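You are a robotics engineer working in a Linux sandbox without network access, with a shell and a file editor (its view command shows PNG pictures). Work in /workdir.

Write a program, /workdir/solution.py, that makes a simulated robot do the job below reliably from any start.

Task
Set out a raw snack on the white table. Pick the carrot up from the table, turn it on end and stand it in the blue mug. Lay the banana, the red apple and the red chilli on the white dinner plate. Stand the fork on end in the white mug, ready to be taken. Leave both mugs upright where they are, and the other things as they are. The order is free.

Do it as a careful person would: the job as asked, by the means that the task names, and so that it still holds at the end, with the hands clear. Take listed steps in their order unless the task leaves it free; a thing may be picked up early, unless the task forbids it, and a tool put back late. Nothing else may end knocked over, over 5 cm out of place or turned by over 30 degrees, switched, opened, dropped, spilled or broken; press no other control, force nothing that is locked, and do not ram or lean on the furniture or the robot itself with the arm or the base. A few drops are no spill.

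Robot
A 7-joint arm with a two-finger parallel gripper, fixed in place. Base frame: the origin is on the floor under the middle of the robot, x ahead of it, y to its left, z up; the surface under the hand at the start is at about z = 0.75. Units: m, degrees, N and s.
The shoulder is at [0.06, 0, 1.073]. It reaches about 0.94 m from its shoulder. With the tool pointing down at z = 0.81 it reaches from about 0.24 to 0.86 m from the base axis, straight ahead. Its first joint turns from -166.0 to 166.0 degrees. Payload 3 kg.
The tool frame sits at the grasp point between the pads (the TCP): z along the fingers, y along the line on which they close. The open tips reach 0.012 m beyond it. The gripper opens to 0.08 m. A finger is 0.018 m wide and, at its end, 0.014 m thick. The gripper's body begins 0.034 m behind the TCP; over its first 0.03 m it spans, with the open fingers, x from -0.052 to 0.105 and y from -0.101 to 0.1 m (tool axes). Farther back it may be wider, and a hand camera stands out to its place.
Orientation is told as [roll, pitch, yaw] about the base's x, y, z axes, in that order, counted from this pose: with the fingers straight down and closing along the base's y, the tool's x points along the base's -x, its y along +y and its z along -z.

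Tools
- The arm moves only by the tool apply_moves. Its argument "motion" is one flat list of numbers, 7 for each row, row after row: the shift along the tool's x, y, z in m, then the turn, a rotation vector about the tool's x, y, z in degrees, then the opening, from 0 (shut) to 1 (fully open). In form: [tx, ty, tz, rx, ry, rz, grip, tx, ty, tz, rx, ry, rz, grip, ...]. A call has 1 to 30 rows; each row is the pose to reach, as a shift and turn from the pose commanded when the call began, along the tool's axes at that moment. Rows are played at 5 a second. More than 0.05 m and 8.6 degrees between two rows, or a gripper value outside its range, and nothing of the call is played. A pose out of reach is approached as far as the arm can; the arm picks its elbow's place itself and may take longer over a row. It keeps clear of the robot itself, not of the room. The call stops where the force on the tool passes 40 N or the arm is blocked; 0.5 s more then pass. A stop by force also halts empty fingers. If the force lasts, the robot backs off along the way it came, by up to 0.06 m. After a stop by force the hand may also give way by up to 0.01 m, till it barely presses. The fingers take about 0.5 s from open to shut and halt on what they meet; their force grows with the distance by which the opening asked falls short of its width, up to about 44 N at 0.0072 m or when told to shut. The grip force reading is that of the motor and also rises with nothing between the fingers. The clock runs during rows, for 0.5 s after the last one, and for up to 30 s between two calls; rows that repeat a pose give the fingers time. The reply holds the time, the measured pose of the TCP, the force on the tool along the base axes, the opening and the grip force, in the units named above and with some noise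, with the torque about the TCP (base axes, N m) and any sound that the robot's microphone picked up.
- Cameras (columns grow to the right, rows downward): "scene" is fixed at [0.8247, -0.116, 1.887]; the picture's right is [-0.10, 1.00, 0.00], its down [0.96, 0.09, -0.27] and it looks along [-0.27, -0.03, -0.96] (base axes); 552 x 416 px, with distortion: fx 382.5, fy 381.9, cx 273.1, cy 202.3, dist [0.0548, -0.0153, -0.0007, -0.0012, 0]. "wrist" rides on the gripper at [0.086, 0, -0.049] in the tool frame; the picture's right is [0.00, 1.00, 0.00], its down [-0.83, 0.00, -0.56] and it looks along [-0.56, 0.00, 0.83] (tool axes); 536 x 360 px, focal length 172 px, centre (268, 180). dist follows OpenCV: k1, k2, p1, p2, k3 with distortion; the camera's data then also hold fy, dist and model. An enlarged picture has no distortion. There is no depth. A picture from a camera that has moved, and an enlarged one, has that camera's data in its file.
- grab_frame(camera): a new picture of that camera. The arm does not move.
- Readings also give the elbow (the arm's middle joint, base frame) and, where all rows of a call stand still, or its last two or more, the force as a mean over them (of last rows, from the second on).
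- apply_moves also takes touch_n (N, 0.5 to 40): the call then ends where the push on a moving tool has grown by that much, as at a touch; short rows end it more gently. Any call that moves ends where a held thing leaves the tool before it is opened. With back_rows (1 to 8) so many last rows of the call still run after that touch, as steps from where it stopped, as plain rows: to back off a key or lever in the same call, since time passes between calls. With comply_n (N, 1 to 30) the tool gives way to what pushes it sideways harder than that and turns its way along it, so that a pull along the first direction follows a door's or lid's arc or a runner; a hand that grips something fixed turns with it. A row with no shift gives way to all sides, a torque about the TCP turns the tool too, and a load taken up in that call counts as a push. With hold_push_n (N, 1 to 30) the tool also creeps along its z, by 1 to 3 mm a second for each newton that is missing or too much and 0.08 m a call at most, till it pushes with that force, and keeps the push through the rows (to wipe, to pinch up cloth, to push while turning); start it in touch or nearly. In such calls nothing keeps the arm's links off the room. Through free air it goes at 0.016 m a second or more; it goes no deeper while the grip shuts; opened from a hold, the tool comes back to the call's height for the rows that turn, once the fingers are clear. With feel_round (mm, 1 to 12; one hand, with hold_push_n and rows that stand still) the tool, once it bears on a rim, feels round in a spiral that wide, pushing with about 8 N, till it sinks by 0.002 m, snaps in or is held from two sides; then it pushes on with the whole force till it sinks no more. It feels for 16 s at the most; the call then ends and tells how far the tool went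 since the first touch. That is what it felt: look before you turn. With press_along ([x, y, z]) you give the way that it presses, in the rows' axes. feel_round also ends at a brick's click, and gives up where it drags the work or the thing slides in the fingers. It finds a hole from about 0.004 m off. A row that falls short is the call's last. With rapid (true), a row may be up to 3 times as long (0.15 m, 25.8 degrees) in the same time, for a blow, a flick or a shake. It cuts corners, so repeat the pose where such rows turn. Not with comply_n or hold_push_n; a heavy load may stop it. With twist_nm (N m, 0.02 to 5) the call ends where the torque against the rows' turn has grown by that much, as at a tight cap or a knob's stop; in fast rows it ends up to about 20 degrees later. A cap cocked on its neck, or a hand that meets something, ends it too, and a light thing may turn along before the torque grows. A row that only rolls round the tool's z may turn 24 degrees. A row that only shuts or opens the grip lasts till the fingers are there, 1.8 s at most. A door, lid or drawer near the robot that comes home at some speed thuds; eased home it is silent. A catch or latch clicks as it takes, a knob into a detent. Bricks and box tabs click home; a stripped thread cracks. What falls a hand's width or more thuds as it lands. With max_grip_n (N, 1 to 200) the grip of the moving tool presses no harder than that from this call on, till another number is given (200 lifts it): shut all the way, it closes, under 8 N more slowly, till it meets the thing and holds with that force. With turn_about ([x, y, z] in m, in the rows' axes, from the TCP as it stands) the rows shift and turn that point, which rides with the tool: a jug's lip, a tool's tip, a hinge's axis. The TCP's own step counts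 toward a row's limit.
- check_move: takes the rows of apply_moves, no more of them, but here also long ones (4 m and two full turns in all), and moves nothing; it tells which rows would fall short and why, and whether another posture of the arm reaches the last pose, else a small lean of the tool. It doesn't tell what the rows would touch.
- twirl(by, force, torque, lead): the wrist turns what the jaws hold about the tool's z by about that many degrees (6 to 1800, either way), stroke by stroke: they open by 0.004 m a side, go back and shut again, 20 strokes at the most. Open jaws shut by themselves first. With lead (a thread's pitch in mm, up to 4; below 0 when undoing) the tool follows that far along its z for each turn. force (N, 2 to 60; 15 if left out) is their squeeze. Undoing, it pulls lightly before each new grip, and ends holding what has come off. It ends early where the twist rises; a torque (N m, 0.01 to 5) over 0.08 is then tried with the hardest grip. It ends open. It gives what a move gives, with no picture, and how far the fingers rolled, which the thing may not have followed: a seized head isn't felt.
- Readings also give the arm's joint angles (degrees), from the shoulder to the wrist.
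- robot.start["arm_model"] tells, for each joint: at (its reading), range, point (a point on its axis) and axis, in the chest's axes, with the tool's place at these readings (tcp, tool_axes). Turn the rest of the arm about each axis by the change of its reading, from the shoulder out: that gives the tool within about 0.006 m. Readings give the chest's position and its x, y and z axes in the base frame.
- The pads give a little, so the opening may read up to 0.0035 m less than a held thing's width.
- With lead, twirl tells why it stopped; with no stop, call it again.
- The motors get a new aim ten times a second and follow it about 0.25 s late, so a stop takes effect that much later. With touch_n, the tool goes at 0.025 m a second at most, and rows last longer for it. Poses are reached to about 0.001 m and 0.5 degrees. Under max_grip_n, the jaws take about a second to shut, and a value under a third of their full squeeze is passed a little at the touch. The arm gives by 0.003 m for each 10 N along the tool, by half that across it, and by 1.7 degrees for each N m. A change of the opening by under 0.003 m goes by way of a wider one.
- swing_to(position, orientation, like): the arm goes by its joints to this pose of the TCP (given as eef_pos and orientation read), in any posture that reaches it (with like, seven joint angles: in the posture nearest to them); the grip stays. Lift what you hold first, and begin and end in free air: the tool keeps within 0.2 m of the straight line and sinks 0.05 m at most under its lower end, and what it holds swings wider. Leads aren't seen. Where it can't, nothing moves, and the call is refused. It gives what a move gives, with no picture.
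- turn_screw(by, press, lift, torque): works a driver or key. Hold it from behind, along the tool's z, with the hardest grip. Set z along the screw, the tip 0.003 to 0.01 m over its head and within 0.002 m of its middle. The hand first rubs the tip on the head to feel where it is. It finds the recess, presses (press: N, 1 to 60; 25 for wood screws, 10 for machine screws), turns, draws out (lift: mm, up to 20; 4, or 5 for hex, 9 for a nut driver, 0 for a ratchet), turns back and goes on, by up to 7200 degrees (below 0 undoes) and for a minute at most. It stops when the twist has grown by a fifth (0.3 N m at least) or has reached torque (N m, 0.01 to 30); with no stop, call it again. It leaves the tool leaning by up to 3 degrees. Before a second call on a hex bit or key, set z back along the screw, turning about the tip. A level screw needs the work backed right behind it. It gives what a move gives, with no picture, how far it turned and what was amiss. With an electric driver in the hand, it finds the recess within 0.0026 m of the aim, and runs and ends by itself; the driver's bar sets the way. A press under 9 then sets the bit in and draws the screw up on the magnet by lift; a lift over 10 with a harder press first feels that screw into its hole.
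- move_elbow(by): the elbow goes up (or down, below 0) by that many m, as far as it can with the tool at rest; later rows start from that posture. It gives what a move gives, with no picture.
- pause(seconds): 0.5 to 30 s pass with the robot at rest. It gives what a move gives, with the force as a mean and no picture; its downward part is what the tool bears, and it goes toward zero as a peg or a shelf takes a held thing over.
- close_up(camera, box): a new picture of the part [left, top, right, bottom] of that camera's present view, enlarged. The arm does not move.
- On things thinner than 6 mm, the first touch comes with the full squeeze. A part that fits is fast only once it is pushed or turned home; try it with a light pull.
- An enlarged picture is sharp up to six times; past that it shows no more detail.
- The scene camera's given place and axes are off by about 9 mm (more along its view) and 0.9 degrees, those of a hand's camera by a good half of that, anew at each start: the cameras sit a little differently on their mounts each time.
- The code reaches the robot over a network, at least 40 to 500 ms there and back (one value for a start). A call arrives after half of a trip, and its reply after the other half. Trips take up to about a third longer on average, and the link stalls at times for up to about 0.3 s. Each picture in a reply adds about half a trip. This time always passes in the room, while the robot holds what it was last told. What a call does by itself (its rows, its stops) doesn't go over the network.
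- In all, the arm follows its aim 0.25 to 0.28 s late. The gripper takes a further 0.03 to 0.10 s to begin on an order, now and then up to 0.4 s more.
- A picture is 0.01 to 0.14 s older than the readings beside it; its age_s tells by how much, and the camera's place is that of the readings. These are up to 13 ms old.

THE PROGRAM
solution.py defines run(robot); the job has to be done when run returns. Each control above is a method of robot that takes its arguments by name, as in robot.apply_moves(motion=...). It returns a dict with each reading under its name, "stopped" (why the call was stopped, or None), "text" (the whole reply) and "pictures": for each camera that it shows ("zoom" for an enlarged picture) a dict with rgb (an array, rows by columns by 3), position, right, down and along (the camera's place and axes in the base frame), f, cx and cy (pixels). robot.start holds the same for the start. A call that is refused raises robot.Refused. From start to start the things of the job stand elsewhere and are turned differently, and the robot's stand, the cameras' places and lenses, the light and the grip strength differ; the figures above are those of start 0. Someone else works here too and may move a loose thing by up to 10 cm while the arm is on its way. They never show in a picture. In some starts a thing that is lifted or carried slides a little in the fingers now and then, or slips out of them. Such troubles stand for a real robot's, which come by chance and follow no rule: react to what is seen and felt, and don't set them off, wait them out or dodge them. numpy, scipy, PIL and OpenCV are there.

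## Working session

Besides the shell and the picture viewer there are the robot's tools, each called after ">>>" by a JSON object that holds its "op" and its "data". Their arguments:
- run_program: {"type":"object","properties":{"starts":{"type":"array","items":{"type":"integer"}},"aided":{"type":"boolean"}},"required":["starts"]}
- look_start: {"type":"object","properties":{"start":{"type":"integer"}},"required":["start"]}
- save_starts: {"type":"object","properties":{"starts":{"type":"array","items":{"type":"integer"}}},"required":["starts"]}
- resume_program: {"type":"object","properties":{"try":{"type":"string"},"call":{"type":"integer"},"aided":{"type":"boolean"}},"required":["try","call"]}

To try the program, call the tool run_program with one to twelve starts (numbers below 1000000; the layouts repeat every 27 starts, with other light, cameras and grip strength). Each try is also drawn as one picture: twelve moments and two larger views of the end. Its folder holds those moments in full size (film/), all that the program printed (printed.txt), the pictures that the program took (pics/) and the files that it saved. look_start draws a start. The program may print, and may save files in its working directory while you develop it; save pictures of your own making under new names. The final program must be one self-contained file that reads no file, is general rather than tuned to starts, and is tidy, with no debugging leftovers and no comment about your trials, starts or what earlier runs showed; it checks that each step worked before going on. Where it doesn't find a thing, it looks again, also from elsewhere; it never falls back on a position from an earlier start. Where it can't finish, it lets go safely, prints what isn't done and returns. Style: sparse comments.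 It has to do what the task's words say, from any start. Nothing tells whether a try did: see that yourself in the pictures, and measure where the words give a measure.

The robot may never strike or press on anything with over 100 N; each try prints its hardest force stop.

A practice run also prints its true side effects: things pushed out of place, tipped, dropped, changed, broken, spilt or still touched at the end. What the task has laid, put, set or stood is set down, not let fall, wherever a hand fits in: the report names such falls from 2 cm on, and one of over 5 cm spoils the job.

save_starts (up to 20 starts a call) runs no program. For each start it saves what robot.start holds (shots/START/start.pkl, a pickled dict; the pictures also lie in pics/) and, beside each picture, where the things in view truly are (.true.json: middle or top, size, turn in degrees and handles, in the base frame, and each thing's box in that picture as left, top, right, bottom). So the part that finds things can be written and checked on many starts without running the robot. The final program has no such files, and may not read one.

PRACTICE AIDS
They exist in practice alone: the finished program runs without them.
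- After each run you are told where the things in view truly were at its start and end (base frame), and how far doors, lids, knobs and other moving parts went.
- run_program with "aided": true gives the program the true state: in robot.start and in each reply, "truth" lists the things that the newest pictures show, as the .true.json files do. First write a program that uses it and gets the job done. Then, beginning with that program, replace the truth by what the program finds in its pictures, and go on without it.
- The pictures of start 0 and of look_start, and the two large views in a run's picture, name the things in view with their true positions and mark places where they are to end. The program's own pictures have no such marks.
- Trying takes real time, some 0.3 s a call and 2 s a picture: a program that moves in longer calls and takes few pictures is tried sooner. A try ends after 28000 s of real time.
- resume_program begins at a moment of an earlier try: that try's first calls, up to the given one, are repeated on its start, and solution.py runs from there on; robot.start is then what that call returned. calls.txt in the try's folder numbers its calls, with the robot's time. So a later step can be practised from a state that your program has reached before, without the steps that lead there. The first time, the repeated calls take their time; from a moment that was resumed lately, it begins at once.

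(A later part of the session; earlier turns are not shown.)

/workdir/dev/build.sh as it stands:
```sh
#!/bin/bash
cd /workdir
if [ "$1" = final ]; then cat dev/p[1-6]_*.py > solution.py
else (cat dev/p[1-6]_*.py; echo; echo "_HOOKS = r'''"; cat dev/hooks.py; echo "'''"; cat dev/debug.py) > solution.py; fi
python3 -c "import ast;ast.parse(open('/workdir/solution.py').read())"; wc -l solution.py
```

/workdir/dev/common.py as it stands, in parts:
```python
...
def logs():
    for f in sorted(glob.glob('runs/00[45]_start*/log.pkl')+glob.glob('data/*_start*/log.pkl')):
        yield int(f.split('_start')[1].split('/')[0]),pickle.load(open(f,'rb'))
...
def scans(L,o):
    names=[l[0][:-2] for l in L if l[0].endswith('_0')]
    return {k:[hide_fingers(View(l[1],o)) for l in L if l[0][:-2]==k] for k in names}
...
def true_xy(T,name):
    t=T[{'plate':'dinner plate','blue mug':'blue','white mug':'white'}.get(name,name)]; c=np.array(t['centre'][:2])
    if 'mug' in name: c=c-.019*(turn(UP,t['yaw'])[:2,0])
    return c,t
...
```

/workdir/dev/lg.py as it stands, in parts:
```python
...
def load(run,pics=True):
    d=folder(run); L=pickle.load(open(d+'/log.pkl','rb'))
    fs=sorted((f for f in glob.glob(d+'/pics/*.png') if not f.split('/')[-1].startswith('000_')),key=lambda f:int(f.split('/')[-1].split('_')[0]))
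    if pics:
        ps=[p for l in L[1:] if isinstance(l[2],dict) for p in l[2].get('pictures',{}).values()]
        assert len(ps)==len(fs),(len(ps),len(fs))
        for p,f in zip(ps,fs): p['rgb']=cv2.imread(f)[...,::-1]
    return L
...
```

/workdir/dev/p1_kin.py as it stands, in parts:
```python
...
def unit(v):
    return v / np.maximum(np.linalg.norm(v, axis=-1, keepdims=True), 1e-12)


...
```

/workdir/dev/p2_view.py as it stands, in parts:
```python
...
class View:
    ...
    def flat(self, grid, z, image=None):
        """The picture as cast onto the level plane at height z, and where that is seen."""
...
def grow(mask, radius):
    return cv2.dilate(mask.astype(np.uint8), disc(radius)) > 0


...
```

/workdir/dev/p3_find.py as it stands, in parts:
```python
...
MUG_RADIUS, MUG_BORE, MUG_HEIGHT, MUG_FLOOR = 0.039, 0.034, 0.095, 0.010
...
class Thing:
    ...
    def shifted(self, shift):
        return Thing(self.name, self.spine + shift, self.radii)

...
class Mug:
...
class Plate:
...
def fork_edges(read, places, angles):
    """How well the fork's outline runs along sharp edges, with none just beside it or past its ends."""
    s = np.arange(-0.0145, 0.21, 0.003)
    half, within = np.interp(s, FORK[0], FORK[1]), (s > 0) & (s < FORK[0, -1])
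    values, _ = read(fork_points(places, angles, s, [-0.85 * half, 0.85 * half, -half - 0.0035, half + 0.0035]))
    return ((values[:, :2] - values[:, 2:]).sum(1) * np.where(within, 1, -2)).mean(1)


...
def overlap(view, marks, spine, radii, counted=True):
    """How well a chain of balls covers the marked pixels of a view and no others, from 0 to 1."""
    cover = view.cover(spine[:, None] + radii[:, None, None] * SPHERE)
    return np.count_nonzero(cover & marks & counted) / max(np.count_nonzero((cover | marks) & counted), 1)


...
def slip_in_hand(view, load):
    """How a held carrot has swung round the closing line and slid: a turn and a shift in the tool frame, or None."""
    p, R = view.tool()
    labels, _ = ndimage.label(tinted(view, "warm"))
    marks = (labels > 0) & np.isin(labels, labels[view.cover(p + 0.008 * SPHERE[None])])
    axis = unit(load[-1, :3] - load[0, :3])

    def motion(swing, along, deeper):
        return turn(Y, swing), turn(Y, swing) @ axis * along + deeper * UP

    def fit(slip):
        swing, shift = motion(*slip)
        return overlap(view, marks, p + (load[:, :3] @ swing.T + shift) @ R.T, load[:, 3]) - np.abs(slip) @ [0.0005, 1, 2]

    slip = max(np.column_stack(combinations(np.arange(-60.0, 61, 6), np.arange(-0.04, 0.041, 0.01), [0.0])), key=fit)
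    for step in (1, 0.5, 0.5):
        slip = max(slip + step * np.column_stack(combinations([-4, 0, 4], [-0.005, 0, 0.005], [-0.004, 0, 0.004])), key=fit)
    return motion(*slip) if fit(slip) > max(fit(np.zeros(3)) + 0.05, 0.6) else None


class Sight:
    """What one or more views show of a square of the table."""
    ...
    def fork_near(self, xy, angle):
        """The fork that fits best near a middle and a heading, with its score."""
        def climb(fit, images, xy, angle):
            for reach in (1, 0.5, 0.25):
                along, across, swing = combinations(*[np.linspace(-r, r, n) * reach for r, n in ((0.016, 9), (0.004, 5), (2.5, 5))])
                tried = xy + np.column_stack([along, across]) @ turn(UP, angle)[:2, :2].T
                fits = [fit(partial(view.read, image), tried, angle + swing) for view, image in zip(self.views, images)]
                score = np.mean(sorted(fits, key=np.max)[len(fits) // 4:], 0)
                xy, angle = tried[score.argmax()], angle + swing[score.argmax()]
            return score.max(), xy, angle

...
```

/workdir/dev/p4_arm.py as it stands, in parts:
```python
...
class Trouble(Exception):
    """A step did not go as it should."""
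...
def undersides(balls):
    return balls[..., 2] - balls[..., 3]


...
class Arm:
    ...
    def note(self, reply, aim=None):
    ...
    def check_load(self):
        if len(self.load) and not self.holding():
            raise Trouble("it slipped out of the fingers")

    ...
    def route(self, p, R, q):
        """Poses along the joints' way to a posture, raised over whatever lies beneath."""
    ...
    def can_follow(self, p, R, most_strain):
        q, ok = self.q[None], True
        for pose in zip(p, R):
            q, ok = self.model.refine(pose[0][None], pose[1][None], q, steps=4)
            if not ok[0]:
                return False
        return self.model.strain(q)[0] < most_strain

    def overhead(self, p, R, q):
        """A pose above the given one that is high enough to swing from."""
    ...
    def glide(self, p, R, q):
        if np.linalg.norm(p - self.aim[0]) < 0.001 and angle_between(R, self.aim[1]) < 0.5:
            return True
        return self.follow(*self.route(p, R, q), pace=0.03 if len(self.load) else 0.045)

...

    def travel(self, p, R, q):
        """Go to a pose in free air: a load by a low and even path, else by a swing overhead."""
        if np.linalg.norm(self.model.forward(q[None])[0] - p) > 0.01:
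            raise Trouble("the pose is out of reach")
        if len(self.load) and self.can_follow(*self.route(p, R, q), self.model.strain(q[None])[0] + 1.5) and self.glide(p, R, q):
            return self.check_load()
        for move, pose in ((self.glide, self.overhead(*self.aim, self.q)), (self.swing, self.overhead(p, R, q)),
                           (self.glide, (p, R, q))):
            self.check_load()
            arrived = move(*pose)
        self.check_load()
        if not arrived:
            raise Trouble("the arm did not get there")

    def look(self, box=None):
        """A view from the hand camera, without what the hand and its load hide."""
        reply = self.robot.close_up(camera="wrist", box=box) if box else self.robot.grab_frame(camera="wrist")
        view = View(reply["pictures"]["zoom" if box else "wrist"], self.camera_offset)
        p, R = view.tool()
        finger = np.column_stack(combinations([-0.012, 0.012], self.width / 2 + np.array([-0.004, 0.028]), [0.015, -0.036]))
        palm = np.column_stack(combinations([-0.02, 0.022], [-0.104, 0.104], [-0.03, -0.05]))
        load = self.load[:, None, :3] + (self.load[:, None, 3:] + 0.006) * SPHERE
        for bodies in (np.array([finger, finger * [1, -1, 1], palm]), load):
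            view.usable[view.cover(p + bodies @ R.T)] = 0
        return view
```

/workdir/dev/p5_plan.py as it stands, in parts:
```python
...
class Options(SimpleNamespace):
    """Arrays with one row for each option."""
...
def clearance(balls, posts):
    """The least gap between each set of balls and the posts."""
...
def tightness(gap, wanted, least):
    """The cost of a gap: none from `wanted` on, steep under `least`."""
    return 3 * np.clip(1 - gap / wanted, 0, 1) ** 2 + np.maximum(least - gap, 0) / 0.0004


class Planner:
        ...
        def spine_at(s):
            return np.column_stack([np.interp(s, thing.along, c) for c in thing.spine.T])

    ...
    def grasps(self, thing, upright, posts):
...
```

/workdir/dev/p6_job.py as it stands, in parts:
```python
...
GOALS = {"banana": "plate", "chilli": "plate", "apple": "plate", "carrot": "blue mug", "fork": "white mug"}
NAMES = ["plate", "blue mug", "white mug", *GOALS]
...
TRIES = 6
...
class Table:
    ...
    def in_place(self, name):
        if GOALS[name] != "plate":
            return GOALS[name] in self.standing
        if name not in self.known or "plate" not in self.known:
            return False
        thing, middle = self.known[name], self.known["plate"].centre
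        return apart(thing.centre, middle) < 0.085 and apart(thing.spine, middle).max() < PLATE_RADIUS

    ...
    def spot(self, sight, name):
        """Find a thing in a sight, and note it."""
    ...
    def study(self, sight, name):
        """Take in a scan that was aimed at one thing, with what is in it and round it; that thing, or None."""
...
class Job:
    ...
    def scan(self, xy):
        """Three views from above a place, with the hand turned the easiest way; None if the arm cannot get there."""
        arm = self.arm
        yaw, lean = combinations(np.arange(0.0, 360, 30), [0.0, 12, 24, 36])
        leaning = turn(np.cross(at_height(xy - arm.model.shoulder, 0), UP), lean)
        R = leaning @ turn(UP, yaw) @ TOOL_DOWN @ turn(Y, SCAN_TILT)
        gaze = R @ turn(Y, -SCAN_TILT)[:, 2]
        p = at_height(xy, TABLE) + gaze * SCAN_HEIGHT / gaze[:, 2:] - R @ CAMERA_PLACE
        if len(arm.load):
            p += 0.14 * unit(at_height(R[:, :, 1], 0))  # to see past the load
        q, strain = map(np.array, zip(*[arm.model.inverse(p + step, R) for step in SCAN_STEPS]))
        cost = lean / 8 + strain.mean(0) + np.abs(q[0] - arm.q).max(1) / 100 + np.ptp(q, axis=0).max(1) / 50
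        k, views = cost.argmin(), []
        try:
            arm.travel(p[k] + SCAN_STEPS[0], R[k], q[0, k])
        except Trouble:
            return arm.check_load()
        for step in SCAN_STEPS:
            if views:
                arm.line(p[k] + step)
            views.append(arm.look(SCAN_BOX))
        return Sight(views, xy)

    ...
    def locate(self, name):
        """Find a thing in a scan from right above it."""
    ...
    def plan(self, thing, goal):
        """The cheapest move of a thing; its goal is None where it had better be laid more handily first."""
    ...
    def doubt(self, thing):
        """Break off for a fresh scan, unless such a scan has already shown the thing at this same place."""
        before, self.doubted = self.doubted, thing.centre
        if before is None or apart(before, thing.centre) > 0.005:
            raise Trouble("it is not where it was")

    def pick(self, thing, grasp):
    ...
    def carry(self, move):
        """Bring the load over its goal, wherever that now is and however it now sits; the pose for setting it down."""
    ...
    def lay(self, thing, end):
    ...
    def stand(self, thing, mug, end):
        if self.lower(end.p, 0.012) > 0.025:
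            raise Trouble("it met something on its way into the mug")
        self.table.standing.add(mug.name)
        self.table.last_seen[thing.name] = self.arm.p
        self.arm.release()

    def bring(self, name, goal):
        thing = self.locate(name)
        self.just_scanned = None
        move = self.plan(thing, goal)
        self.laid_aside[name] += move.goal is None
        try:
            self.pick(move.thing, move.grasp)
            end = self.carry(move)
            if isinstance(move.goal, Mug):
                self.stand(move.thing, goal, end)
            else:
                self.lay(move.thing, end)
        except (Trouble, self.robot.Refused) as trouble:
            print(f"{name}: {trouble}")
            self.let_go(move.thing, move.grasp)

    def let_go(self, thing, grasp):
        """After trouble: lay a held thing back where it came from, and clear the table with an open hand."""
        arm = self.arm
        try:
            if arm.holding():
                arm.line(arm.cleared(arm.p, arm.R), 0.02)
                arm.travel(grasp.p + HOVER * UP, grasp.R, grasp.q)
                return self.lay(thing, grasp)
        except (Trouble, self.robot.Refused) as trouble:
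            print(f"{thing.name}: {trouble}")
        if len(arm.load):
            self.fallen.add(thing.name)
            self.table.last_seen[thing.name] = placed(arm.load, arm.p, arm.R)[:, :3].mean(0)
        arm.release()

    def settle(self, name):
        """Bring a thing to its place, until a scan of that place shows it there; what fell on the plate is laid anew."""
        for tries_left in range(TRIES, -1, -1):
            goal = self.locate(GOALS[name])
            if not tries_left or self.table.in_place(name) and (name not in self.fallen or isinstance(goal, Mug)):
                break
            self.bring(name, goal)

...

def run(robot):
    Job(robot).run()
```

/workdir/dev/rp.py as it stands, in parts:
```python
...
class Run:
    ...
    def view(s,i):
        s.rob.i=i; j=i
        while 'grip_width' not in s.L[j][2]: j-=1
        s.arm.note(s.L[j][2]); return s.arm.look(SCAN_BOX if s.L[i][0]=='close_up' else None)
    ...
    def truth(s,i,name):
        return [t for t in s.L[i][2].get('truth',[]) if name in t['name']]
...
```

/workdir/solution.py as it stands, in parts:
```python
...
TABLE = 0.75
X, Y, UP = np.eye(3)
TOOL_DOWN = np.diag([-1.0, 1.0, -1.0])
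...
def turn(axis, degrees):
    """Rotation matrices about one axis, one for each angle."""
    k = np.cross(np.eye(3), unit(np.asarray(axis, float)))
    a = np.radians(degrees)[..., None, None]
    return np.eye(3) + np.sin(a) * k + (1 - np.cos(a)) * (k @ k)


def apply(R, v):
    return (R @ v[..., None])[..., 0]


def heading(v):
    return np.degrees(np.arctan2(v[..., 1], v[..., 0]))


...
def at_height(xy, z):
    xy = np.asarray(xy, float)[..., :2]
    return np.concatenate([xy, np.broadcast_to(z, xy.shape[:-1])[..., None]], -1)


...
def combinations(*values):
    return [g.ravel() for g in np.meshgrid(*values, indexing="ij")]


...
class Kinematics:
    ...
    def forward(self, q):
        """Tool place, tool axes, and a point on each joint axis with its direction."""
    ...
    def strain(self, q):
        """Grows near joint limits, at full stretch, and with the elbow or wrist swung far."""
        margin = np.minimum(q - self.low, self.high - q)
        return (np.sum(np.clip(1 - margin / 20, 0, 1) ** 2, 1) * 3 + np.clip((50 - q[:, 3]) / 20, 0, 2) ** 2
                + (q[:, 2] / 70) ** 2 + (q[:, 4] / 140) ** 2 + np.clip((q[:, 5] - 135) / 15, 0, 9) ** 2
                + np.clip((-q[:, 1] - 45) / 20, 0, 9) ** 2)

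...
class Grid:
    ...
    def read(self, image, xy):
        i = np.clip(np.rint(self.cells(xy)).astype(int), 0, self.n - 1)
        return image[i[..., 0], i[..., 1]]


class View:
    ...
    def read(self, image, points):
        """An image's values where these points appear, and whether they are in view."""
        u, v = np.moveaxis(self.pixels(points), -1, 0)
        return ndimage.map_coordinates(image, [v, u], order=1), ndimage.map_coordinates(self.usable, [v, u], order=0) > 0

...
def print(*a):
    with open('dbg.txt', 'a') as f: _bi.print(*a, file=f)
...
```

```bash
cd /workdir && cp -r dev dev_backup_014 && python3 - <<'EOF'
import re
p='dev/p6_job.py'; s=open(p).read()
old=s[s.index('    def bring(self, name, goal):'):s.index('    def let_go(self, thing, grasp):')]
new='''    def bring(self, thing, goal):
        self.just_scanned = None
        move = self.plan(thing, goal)
        self.laid_aside[thing.name] += move.goal is None
        try:
            self.pick(move.thing, move.grasp)
            end = self.carry(move)
            if isinstance(move.goal, Mug):
                self.stand(move.thing, goal, end)
            else:
                self.lay(move.thing, end)
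        except (Trouble, self.robot.Refused) as trouble:
            print(f"{thing.name}: {trouble}")
            self.let_go(move.thing, move.grasp)

'''
s=s.replace(old,new)
old=s[s.index('    def settle(self, name):'):s.index('def run(robot):')]
new='''    def done(self, name):
        """Whether a thing is in its place; what fell on the plate is to be laid there anew."""
        return self.table.in_place(name) and not (GOALS[name] == "plate" and name in self.fallen)

    def settle(self, name):
        """Bring a thing to its place, until a scan shows it there."""
        for tries_left in range(TRIES, -1, -1):
            goal = self.locate(GOALS[name])
            thing = None if self.done(name) else self.locate(name)
            if self.done(name):
                return
            if tries_left:
                self.bring(thing, goal)
        raise Trouble(f"the {name} could not be brought to the {GOALS[name]}")

    def attempt(self, step, *args):
        try:
            step(*args)
        except (Trouble, self.robot.Refused) as trouble:
            print(f"Put off: {trouble}")
            return False
        return True

    def run(self):
        self.attempt(self.survey)
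        for mug in ("white mug", "blue mug"):
            self.attempt(self.locate, mug)
        for _ in range(2):  # the second round checks all again, and makes up for what is amiss
            left = [name for name in GOALS if not self.attempt(self.settle, name)]
        print("Not done: " + ", ".join(left) if left else "The snack is set out.")


'''
s=s.replace(old,new)
s=s.replace('raise Trouble("it is not where it was")','raise Trouble("it is not seen where it was")')
s=s.replace('''        except Trouble:
            return arm.check_load()
''','''        except Trouble:
            arm.check_load()
            return None
''')
s=s.replace('''                return self.lay(thing, grasp)
''','''                self.lay(thing, grasp)
                return
''')
open(p,'w').write(s)
p='dev/p4_arm.py'; s=open(p).read()
old=s[s.index('    def travel(self, p, R, q):'):s.index('    def look(self, box=None):')]
new='''    def travel(self, p, R, q):
        """Go to a pose in free air: a load by a low and even path, else by a swing overhead."""
        if np.linalg.norm(self.model.forward(q[None])[0] - p) > 0.01:
            raise Trouble("the pose is out of reach")
        even = len(self.load) and self.can_follow(*self.route(p, R, q), self.model.strain(q[None])[0] + 1.5)
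        arrived = even and self.glide(p, R, q)
        if not arrived:
            start, end = self.overhead(*self.aim, self.q), self.overhead(p, R, q)
            for move, pose in ((self.glide, start), (self.swing, end), (self.glide, (p, R, q))):
                self.check_load()
                arrived = move(*pose)
        self.check_load()
        if not arrived:
            raise Trouble("the arm did not get there")

'''
s=s.replace(old,new)
open(p,'w').write(s)
EOF
dev/build.sh final; awk 'length>120{print FILENAME": "FNR": "length": "$0}' dev/p[1-6]_*.py; python3 -m pyflakes solution.py; python3 -c "import scipy,numpy;print(scipy.__version__,numpy.__version__)"; cat dev/common.py; sed -n 1,60p dev/t_plan.py
```

```text
1480 solution.py
dev/p2_view.py: 68: 121:         return ndimage.map_coordinates(image, [v, u], order=1), ndimage.map_coordinates(self.usable, [v, u], order=0) > 0
dev/p3_find.py: 142: 125:     """Whether a view from close by, which may show only a part of a long thing, fits it better than if it had slid along."""
dev/p3_find.py: 148: 124:         scores = fork_edges(partial(view.read, marks), places[:, :2], heading(axis) + swing).reshape(len(shifts), -1).max(1)
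dev/p3_find.py: 168: 122:         return overlap(view, marks, p + (load[:, :3] @ swing.T + shift) @ R.T, load[:, 3]) - np.abs(slip) @ [0.0005, 1, 2]
dev/p3_find.py: 172: 124:         slip = max(slip + step * np.column_stack(combinations([-4, 0, 4], [-0.005, 0, 0.005], [-0.004, 0, 0.004])), key=fit)
dev/p3_find.py: 337: 132:                 along, across, swing = combinations(*[np.linspace(-r, r, n) * reach for r, n in ((0.016, 9), (0.004, 5), (2.5, 5))])
dev/p3_find.py: 369: 121:         return self.grid.read(~grow((flat.min(2) < 0.68) | (np.ptp(flat, axis=2) > 0.15), 0.02 / self.grid.step), points)
dev/p4_arm.py: 48: 123:     return np.column_stack([np.interp(rows, done, c) for c in p.T]), Slerp(done, Rotation.from_matrix(R))(rows).as_matrix()
dev/p4_arm.py: 148: 129:             return self.note(self.robot.swing_to(position=p.tolist(), orientation=orientation.tolist(), like=q.tolist()), (p, R))
dev/p4_arm.py: 176: 124:         finger = np.column_stack(combinations([-0.012, 0.012], self.width / 2 + np.array([-0.004, 0.028]), [0.015, -0.036]))
dev/p5_plan.py: 65: 123:         options.cost += tightness(np.minimum(clearance(links, posts), undersides(links).min(1) - TABLE - 0.02), 0.04, 0.01)
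dev/p5_plan.py: 94: 130:         squared = turn(UP, heading(spine_at(s + 0.015) - spine_at(s - 0.015)) + flip) @ TOOL_DOWN @ turn(Y, pitch) @ turn(X, roll)
dev/p5_plan.py: 100: 121:         cost = (((s - ideal) / 0.025) ** 2 + (skew / 20) ** 2 + (roll / 12) ** 2 + (pitch / (45 if upright else 25)) ** 2
dev/p5_plan.py: 158: 123:         foot = at_height(mug.centre + offset[:, None] * turn(UP, bearing)[:, :, 0], TABLE + MUG_FLOOR + thing.thickness[0])
dev/p5_plan.py: 167: 121:         options = Options(p=spots.p[m] + apply(spots.R[m], grasps.p[g] - thing.centre), R=spots.R[m] @ grasps.squared[g],
1.16.1 2.3.5
import pickle,glob,sys,time,json
for _p in sorted(glob.glob('dev/p[1-3]*.py')): exec(open(_p).read())
sys.path.insert(0,'dev')
from montage import mont
def logs():
    for f in sorted(glob.glob('runs/00[45]_start*/log.pkl')+glob.glob('data/*_start*/log.pkl')):
        yield int(f.split('_start')[1].split('/')[0]),pickle.load(open(f,'rb'))
def calviews(L):
    vs=[View(l[1]) for l in L if l[0].startswith('cal')]
    for v in vs:
        v.usable[300:]=0; v.usable[220:,120:230]=0; v.usable[220:,306:416]=0; v.usable[260:,40:230]=0; v.usable[260:,306:496]=0
    return vs
def truth(n): 
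    T=json.load(open(f'shots/{n%27}/pics/000_scene.true.json'))['things']; D={}
    for t in T:
        k=t['name']
        if k=='mug': k='white' if 'blue' in D else 'blue'
        D[k]=t
    return D
def u8(im): return np.clip(im[...,::-1]*210,0,255).astype(np.uint8).copy()
def hide_fingers(v,w=.08):
    p,R=v.tool()
    for s in (-1,1):
        v.usable[v.cover((p+np.array(combinations([-.012,.012],[s*(w/2-.004),s*(w/2+.02)],[.015,-.03])).T@R.T)[None])]=0
    return v
def scans(L,o):
    names=[l[0][:-2] for l in L if l[0].endswith('_0')]
    return {k:[hide_fingers(View(l[1],o)) for l in L if l[0][:-2]==k] for k in names}
NAMES=['plate','blue mug','white mug','apple','banana','carrot','chilli','fork']
def true_xy(T,name):
    t=T[{'plate':'dinner plate','blue mug':'blue','white mug':'white'}.get(name,name)]; c=np.array(t['centre'][:2])
    if 'mug' in name: c=c-.019*(turn(UP,t['yaw'])[:2,0])
    return c,t
def err(T,name,th):
    if th is None: return 'NONE'
    c,t=true_xy(T,name); x=th.centre[:2]; extra=''
    if name in('fork','carrot'):
        x=(th.spine[0]+th.spine[-1])[:2]/2; d=turn(UP,t['yaw'])[:2,:2]; e=(x-c)@d*1000
        return f"{e[0]:.0f},{e[1]:.0f},{wrap(heading(th.spine[0]-th.spine[-1])-t['yaw']+(180 if name=='carrot' else 0)):.0f}°"
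    if 'mug' in name: extra=f",{wrap(heading(th.handle)-t['yaw']):.0f}°"
    return f"{np.linalg.norm(x-c)*1000:.1f}"+extra
def undist(p):
    K=np.array([[p['f'],0,p['cx']-.5],[0,p['fy'],p['cy']-.5],[0,0,1]]); K2=K.copy(); K2[1,1]=p['f']
    return dict(p,rgb=cv2.undistort(p['rgb'],K,np.array(p['dist'],float),None,K2))
def aim(v): return v.position+v.axes[:,2]*(TABLE-v.position[2])/v.axes[2,2]
def pic(f):
    d=json.load(open(f[:-4]+'.json')); d['rgb']=cv2.imread(f)[...,::-1]; return d
exec(open('dev/rp.py').read())
offs=pickle.load(open('dev/offs.pkl','rb'))
only=[a for a in sys.argv[1:] if a in GOALS] or list(GOALS)
for n,L in logs():
    if str(n) not in sys.argv[1:] and 'all' not in sys.argv: continue
    S=scans(L,offs[n]); T=truth(n); keys=list(S)
    job=Job(SimpleNamespace(start=pickle.load(open(f'shots/{n}/start.pkl','rb'))))
    SS={name:Sight(S[k],true_xy(T,name)[0]) for name,k in zip(['carrot','blue mug','banana','plate','apple','chilli','fork','white mug'],keys)}
    for name in NAMES: job.table.spot(SS[name],name)
    for name in NAMES: job.table.study(SS[name],name)
    for name,g in GOALS.items():
        if name not in only:
            if g!='plate': job.table.standing.add(g)
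            continue
        t0=time.time(); t=job.table.known[name]; job.sight=SS[name]
        try: _,w,gr,goal,e=job.plan(t,job.table.known[g])
        except Trouble as x: print(n,name,x); continue
        ld=(w.spine-gr.p)@gr.squared; k=np.argmin(np.linalg.norm(ld,axis=1))
        print(n,name,'rev' if w is not t else '' if goal else 'ASIDE','grasp',_r(gr.cost,1),_r(gr.p),'s',_r((gr.p-w.spine[0])@unit(w.spine[-1]-w.spine[0])),'grp',gr.group,'end',_r(e.cost,1),_r(e.p-at_height(job.table.known[g].centre,0)),_tilt(e.R),[int(x) for x in e.q],round(time.time()-t0,1))
        ly=placed(np.column_stack([ld,w.radii]),e.p,e.R)
        if g=='plate': job.table.known[name]=Thing(name,ly[:,:3],w.radii)
        else: job.table.standing.add(g); del job.table.known[name]
python3.13: No module named pyflakes
```

```bash
cd /workdir && python3 - <<'EOF'
def sub(p, *pairs):
    s=open(p).read()
    for a,b in pairs:
        assert s.count(a)==1,(p,a,s.count(a))
        s=s.replace(a,b)
    open(p,'w').write(s)
sub('dev/p2_view.py',
('''        return ndimage.map_coordinates(image, [v, u], order=1), ndimage.map_coordinates(self.usable, [v, u], order=0) > 0
''','''        seen = ndimage.map_coordinates(self.usable, [v, u], order=0) > 0
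        return ndimage.map_coordinates(image, [v, u], order=1), seen
'''))
sub('dev/p3_find.py',
('"""Whether a view from close by, which may show only a part of a long thing, fits it better than if it had slid along."""',
 '"""Whether a close view, which may show only a part of a long thing, fits it better than if it had slid along."""'),
('''        scores = fork_edges(partial(view.read, marks), places[:, :2], heading(axis) + swing).reshape(len(shifts), -1).max(1)
''','''        scores = fork_edges(partial(view.read, marks), places[:, :2], heading(axis) + swing)
        scores = scores.reshape(len(shifts), -1).max(1)
'''),
('''        return overlap(view, marks, p + (load[:, :3] @ swing.T + shift) @ R.T, load[:, 3]) - np.abs(slip) @ [0.0005, 1, 2]
''','''        spine = p + (load[:, :3] @ swing.T + shift) @ R.T
        return overlap(view, marks, spine, load[:, 3]) - np.abs(slip) @ [0.0005, 1, 2]
'''),
('''    for step in (1, 0.5, 0.5):
        slip = max(slip + step * np.column_stack(combinations([-4, 0, 4], [-0.005, 0, 0.005], [-0.004, 0, 0.004])), key=fit)
''','''    steps = np.column_stack(combinations([-4, 0, 4], [-0.005, 0, 0.005], [-0.004, 0, 0.004]))
    for size in (1, 0.5, 0.5):
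        slip = max(slip + size * steps, key=fit)
'''),
('''        def climb(fit, images, xy, angle):
            for reach in (1, 0.5, 0.25):
                along, across, swing = combinations(*[np.linspace(-r, r, n) * reach for r, n in ((0.016, 9), (0.004, 5), (2.5, 5))])
                tried = xy + np.column_stack([along, across]) @ turn(UP, angle)[:2, :2].T
                fits = [fit(partial(view.read, image), tried, angle + swing) for view, image in zip(self.views, images)]
''','''        steps = combinations(np.linspace(-0.016, 0.016, 9), np.linspace(-0.004, 0.004, 5), np.linspace(-2.5, 2.5, 5))

        def climb(fit, images, xy, angle):
            for size in (1, 0.5, 0.25):
                along, across, swing = size * np.array(steps)
                tried = xy + np.column_stack([along, across]) @ turn(UP, angle)[:2, :2].T
                fits = [fit(partial(view.read, image), tried, angle + swing) for view, image in zip(self.views, images)]
'''),
('''        return self.grid.read(~grow((flat.min(2) < 0.68) | (np.ptp(flat, axis=2) > 0.15), 0.02 / self.grid.step), points)
''','''        marked = (flat.min(2) < 0.68) | (np.ptp(flat, axis=2) > 0.15)
        return self.grid.read(~grow(marked, 0.02 / self.grid.step), points)
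'''))
sub('dev/p4_arm.py',
('''    return np.column_stack([np.interp(rows, done, c) for c in p.T]), Slerp(done, Rotation.from_matrix(R))(rows).as_matrix()
''','''    places = np.column_stack([np.interp(rows, done, c) for c in p.T])
    return places, Slerp(done, Rotation.from_matrix(R))(rows).as_matrix()
'''),
('''            return self.note(self.robot.swing_to(position=p.tolist(), orientation=orientation.tolist(), like=q.tolist()), (p, R))
''','''            reply = self.robot.swing_to(position=p.tolist(), orientation=orientation.tolist(), like=q.tolist())
            return self.note(reply, (p, R))
'''),
('''        finger = np.column_stack(combinations([-0.012, 0.012], self.width / 2 + np.array([-0.004, 0.028]), [0.015, -0.036]))
''','''        finger = np.column_stack(combinations([-0.012, 0.012], [-0.004, 0.028], [0.015, -0.036])) + self.width / 2 * Y
'''))
sub('dev/p5_plan.py',
('''        options.cost += tightness(np.minimum(clearance(links, posts), undersides(links).min(1) - TABLE - 0.02), 0.04, 0.01)
''','''        gap = np.minimum(clearance(links, posts), undersides(links).min(1) - TABLE - 0.02)
        options.cost += tightness(gap, 0.04, 0.01)
'''),
('''        squared = turn(UP, heading(spine_at(s + 0.015) - spine_at(s - 0.015)) + flip) @ TOOL_DOWN @ turn(Y, pitch) @ turn(X, roll)
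''','''        yaw = heading(spine_at(s + 0.015) - spine_at(s - 0.015)) + flip
        squared = turn(UP, yaw) @ TOOL_DOWN @ turn(Y, pitch) @ turn(X, roll)
'''),
('''        cost = (((s - ideal) / 0.025) ** 2 + (skew / 20) ** 2 + (roll / 12) ** 2 + (pitch / (45 if upright else 25)) ** 2
                + (0.011 - margin) * 150 + (back - back.min()) * 30 + 2 * tightness(bite, 0.012, 0.003))
''','''        cost = (skew / 20) ** 2 + (roll / 12) ** 2 + (pitch / (45 if upright else 25)) ** 2 + ((s - ideal) / 0.025) ** 2
        cost += (0.011 - margin) * 150 + (back - back.min()) * 30 + 2 * tightness(bite, 0.012, 0.003)
'''),
('''        foot = at_height(mug.centre + offset[:, None] * turn(UP, bearing)[:, :, 0], TABLE + MUG_FLOOR + thing.thickness[0])
''','''        foot = mug.centre + offset[:, None] * turn(UP, bearing)[:, :, 0]
        foot[:, 2] = TABLE + MUG_FLOOR + thing.thickness[0]
'''),
('''        options = Options(p=spots.p[m] + apply(spots.R[m], grasps.p[g] - thing.centre), R=spots.R[m] @ grasps.squared[g],
                          cost=grasps.cost[g] + spots.cost[m], grasp=g, spot=m,
''','''        options = Options(p=spots.p[m] + apply(spots.R[m], grasps.p[g] - thing.centre),
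                          R=spots.R[m] @ grasps.squared[g], cost=grasps.cost[g] + spots.cost[m], grasp=g,
'''))
EOF
grep -n "\.spot\b" dev/p[1-6]_*.py dev/hooks.py
dev/build.sh final; awk 'length>120{print FILENAME": "FNR": "length": "$0}' dev/p[1-6]_*.py
python3 - <<'EOF'
import ast,re,collections
src=open('/workdir/solution.py').read(); tree=ast.parse(src)
loads=collections.Counter(); defs=set()
for n in ast.walk(tree):
    if isinstance(n,ast.Name) and isinstance(n.ctx,ast.Load): loads[n.id]+=1
    if isinstance(n,ast.Attribute):
        if isinstance(n.ctx,ast.Load): loads[n.attr]+=1
        else: defs.add(n.attr)
    if isinstance(n,(ast.FunctionDef,ast.ClassDef)): defs.add(n.name)
    if isinstance(n,ast.Name) and isinstance(n.ctx,ast.Store): defs.add(n.id)
    if isinstance(n,ast.alias): defs.add((n.asname or n.name))
print('never read:',sorted(d for d in defs if not loads[d]))
for f in ast.walk(tree):
    if isinstance(f,ast.FunctionDef):
        st={n.id for n in ast.walk(f) if isinstance(n,ast.Name) and isinstance(n.ctx,ast.Store)}|{a.arg for a in f.args.args}
        ld={n.id for n in ast.walk(f) if isinstance(n,ast.Name) and isinstance(n.ctx,ast.Load)}
        u=st-ld-{'_','self'}
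        if u: print(f.name,u)
EOF
```

```text
dev/p6_job.py:73:        found = self.spot(sight, name)
dev/p6_job.py:79:                if not self.spot(sight, other) and self.in_place(other):
dev/p6_job.py:86:                new = self.spot(sight, other)
dev/p6_job.py:126:            self.table.spot(sight, name)
1492 solution.py
never read: ['_', '__getitem__', '__init__']
```

```bash
cd /workdir && cat > dev/t_far.py <<'EOF'
exec(open('dev/rp.py').read())
import traceback
offs=pickle.load(open('dev/offs.pkl','rb'))
for n,L in logs():
    S=scans(L,offs[n]); T=truth(n); keys=list(S)
    job=Job(SimpleNamespace(start=pickle.load(open(f'shots/{n}/start.pkl','rb'))))
    SS={name:Sight(S[k],true_xy(T,name)[0]) for name,k in zip(['carrot','blue mug','banana','plate','apple','chilli','fork','white mug'],keys)}
    for name in NAMES: job.table.spot(SS[name],name)
    for name in NAMES: job.table.study(SS[name],name)
    for name,g in GOALS.items():
      for what in ('thing','goal'):
        for far in (0.25,0.8):
            t=job.table.known[name]; goal=job.table.known[g]; job.sight=SS[name]
            if what=='thing': t=t.shifted(far*unit(at_height(t.centre,0)))
            else:
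                xy=goal.centre+far*unit(at_height(goal.centre,0)); goal=Plate(xy) if g=='plate' else Mug(g,xy,goal.handle)
            try: m=job.plan(t,goal); print(name,what,far,round(float(m.cost),1),m.goal and m.goal.name)
            except Trouble as x: print(name,what,far,'Trouble',x)
            except Exception: print(name,what,far,traceback.format_exc()[-400:])
    break
EOF
timeout 550 python3 dev/t_far.py
```

```text
banana thing 0.25 38.0 plate
banana thing 0.8 Trouble no way was found to move it
banana goal 0.25 7.6 plate
banana goal 0.8 Trouble no way was found to move it
chilli thing 0.25 Trouble no way was found to move it
chilli thing 0.8 Trouble no way was found to move it
chilli goal 0.25 9.0 plate
chilli goal 0.8 Trouble no way was found to move it
apple thing 0.25 Trouble no way was found to move it
apple thing 0.8 Trouble no way was found to move it
apple goal 0.25 9.2 plate
apple goal 0.8 Trouble no way was found to move it
carrot thing 0.25 7.7 blue mug
carrot thing 0.8 Trouble no way was found to move it
carrot goal 0.25 3.7 blue mug
carrot goal 0.8 11.3 None
fork thing 0.25 24.1 white mug
fork thing 0.8 Trouble no way was found to move it
fork goal 0.25 4.3 white mug
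fork goal 0.8 10.8 None
```

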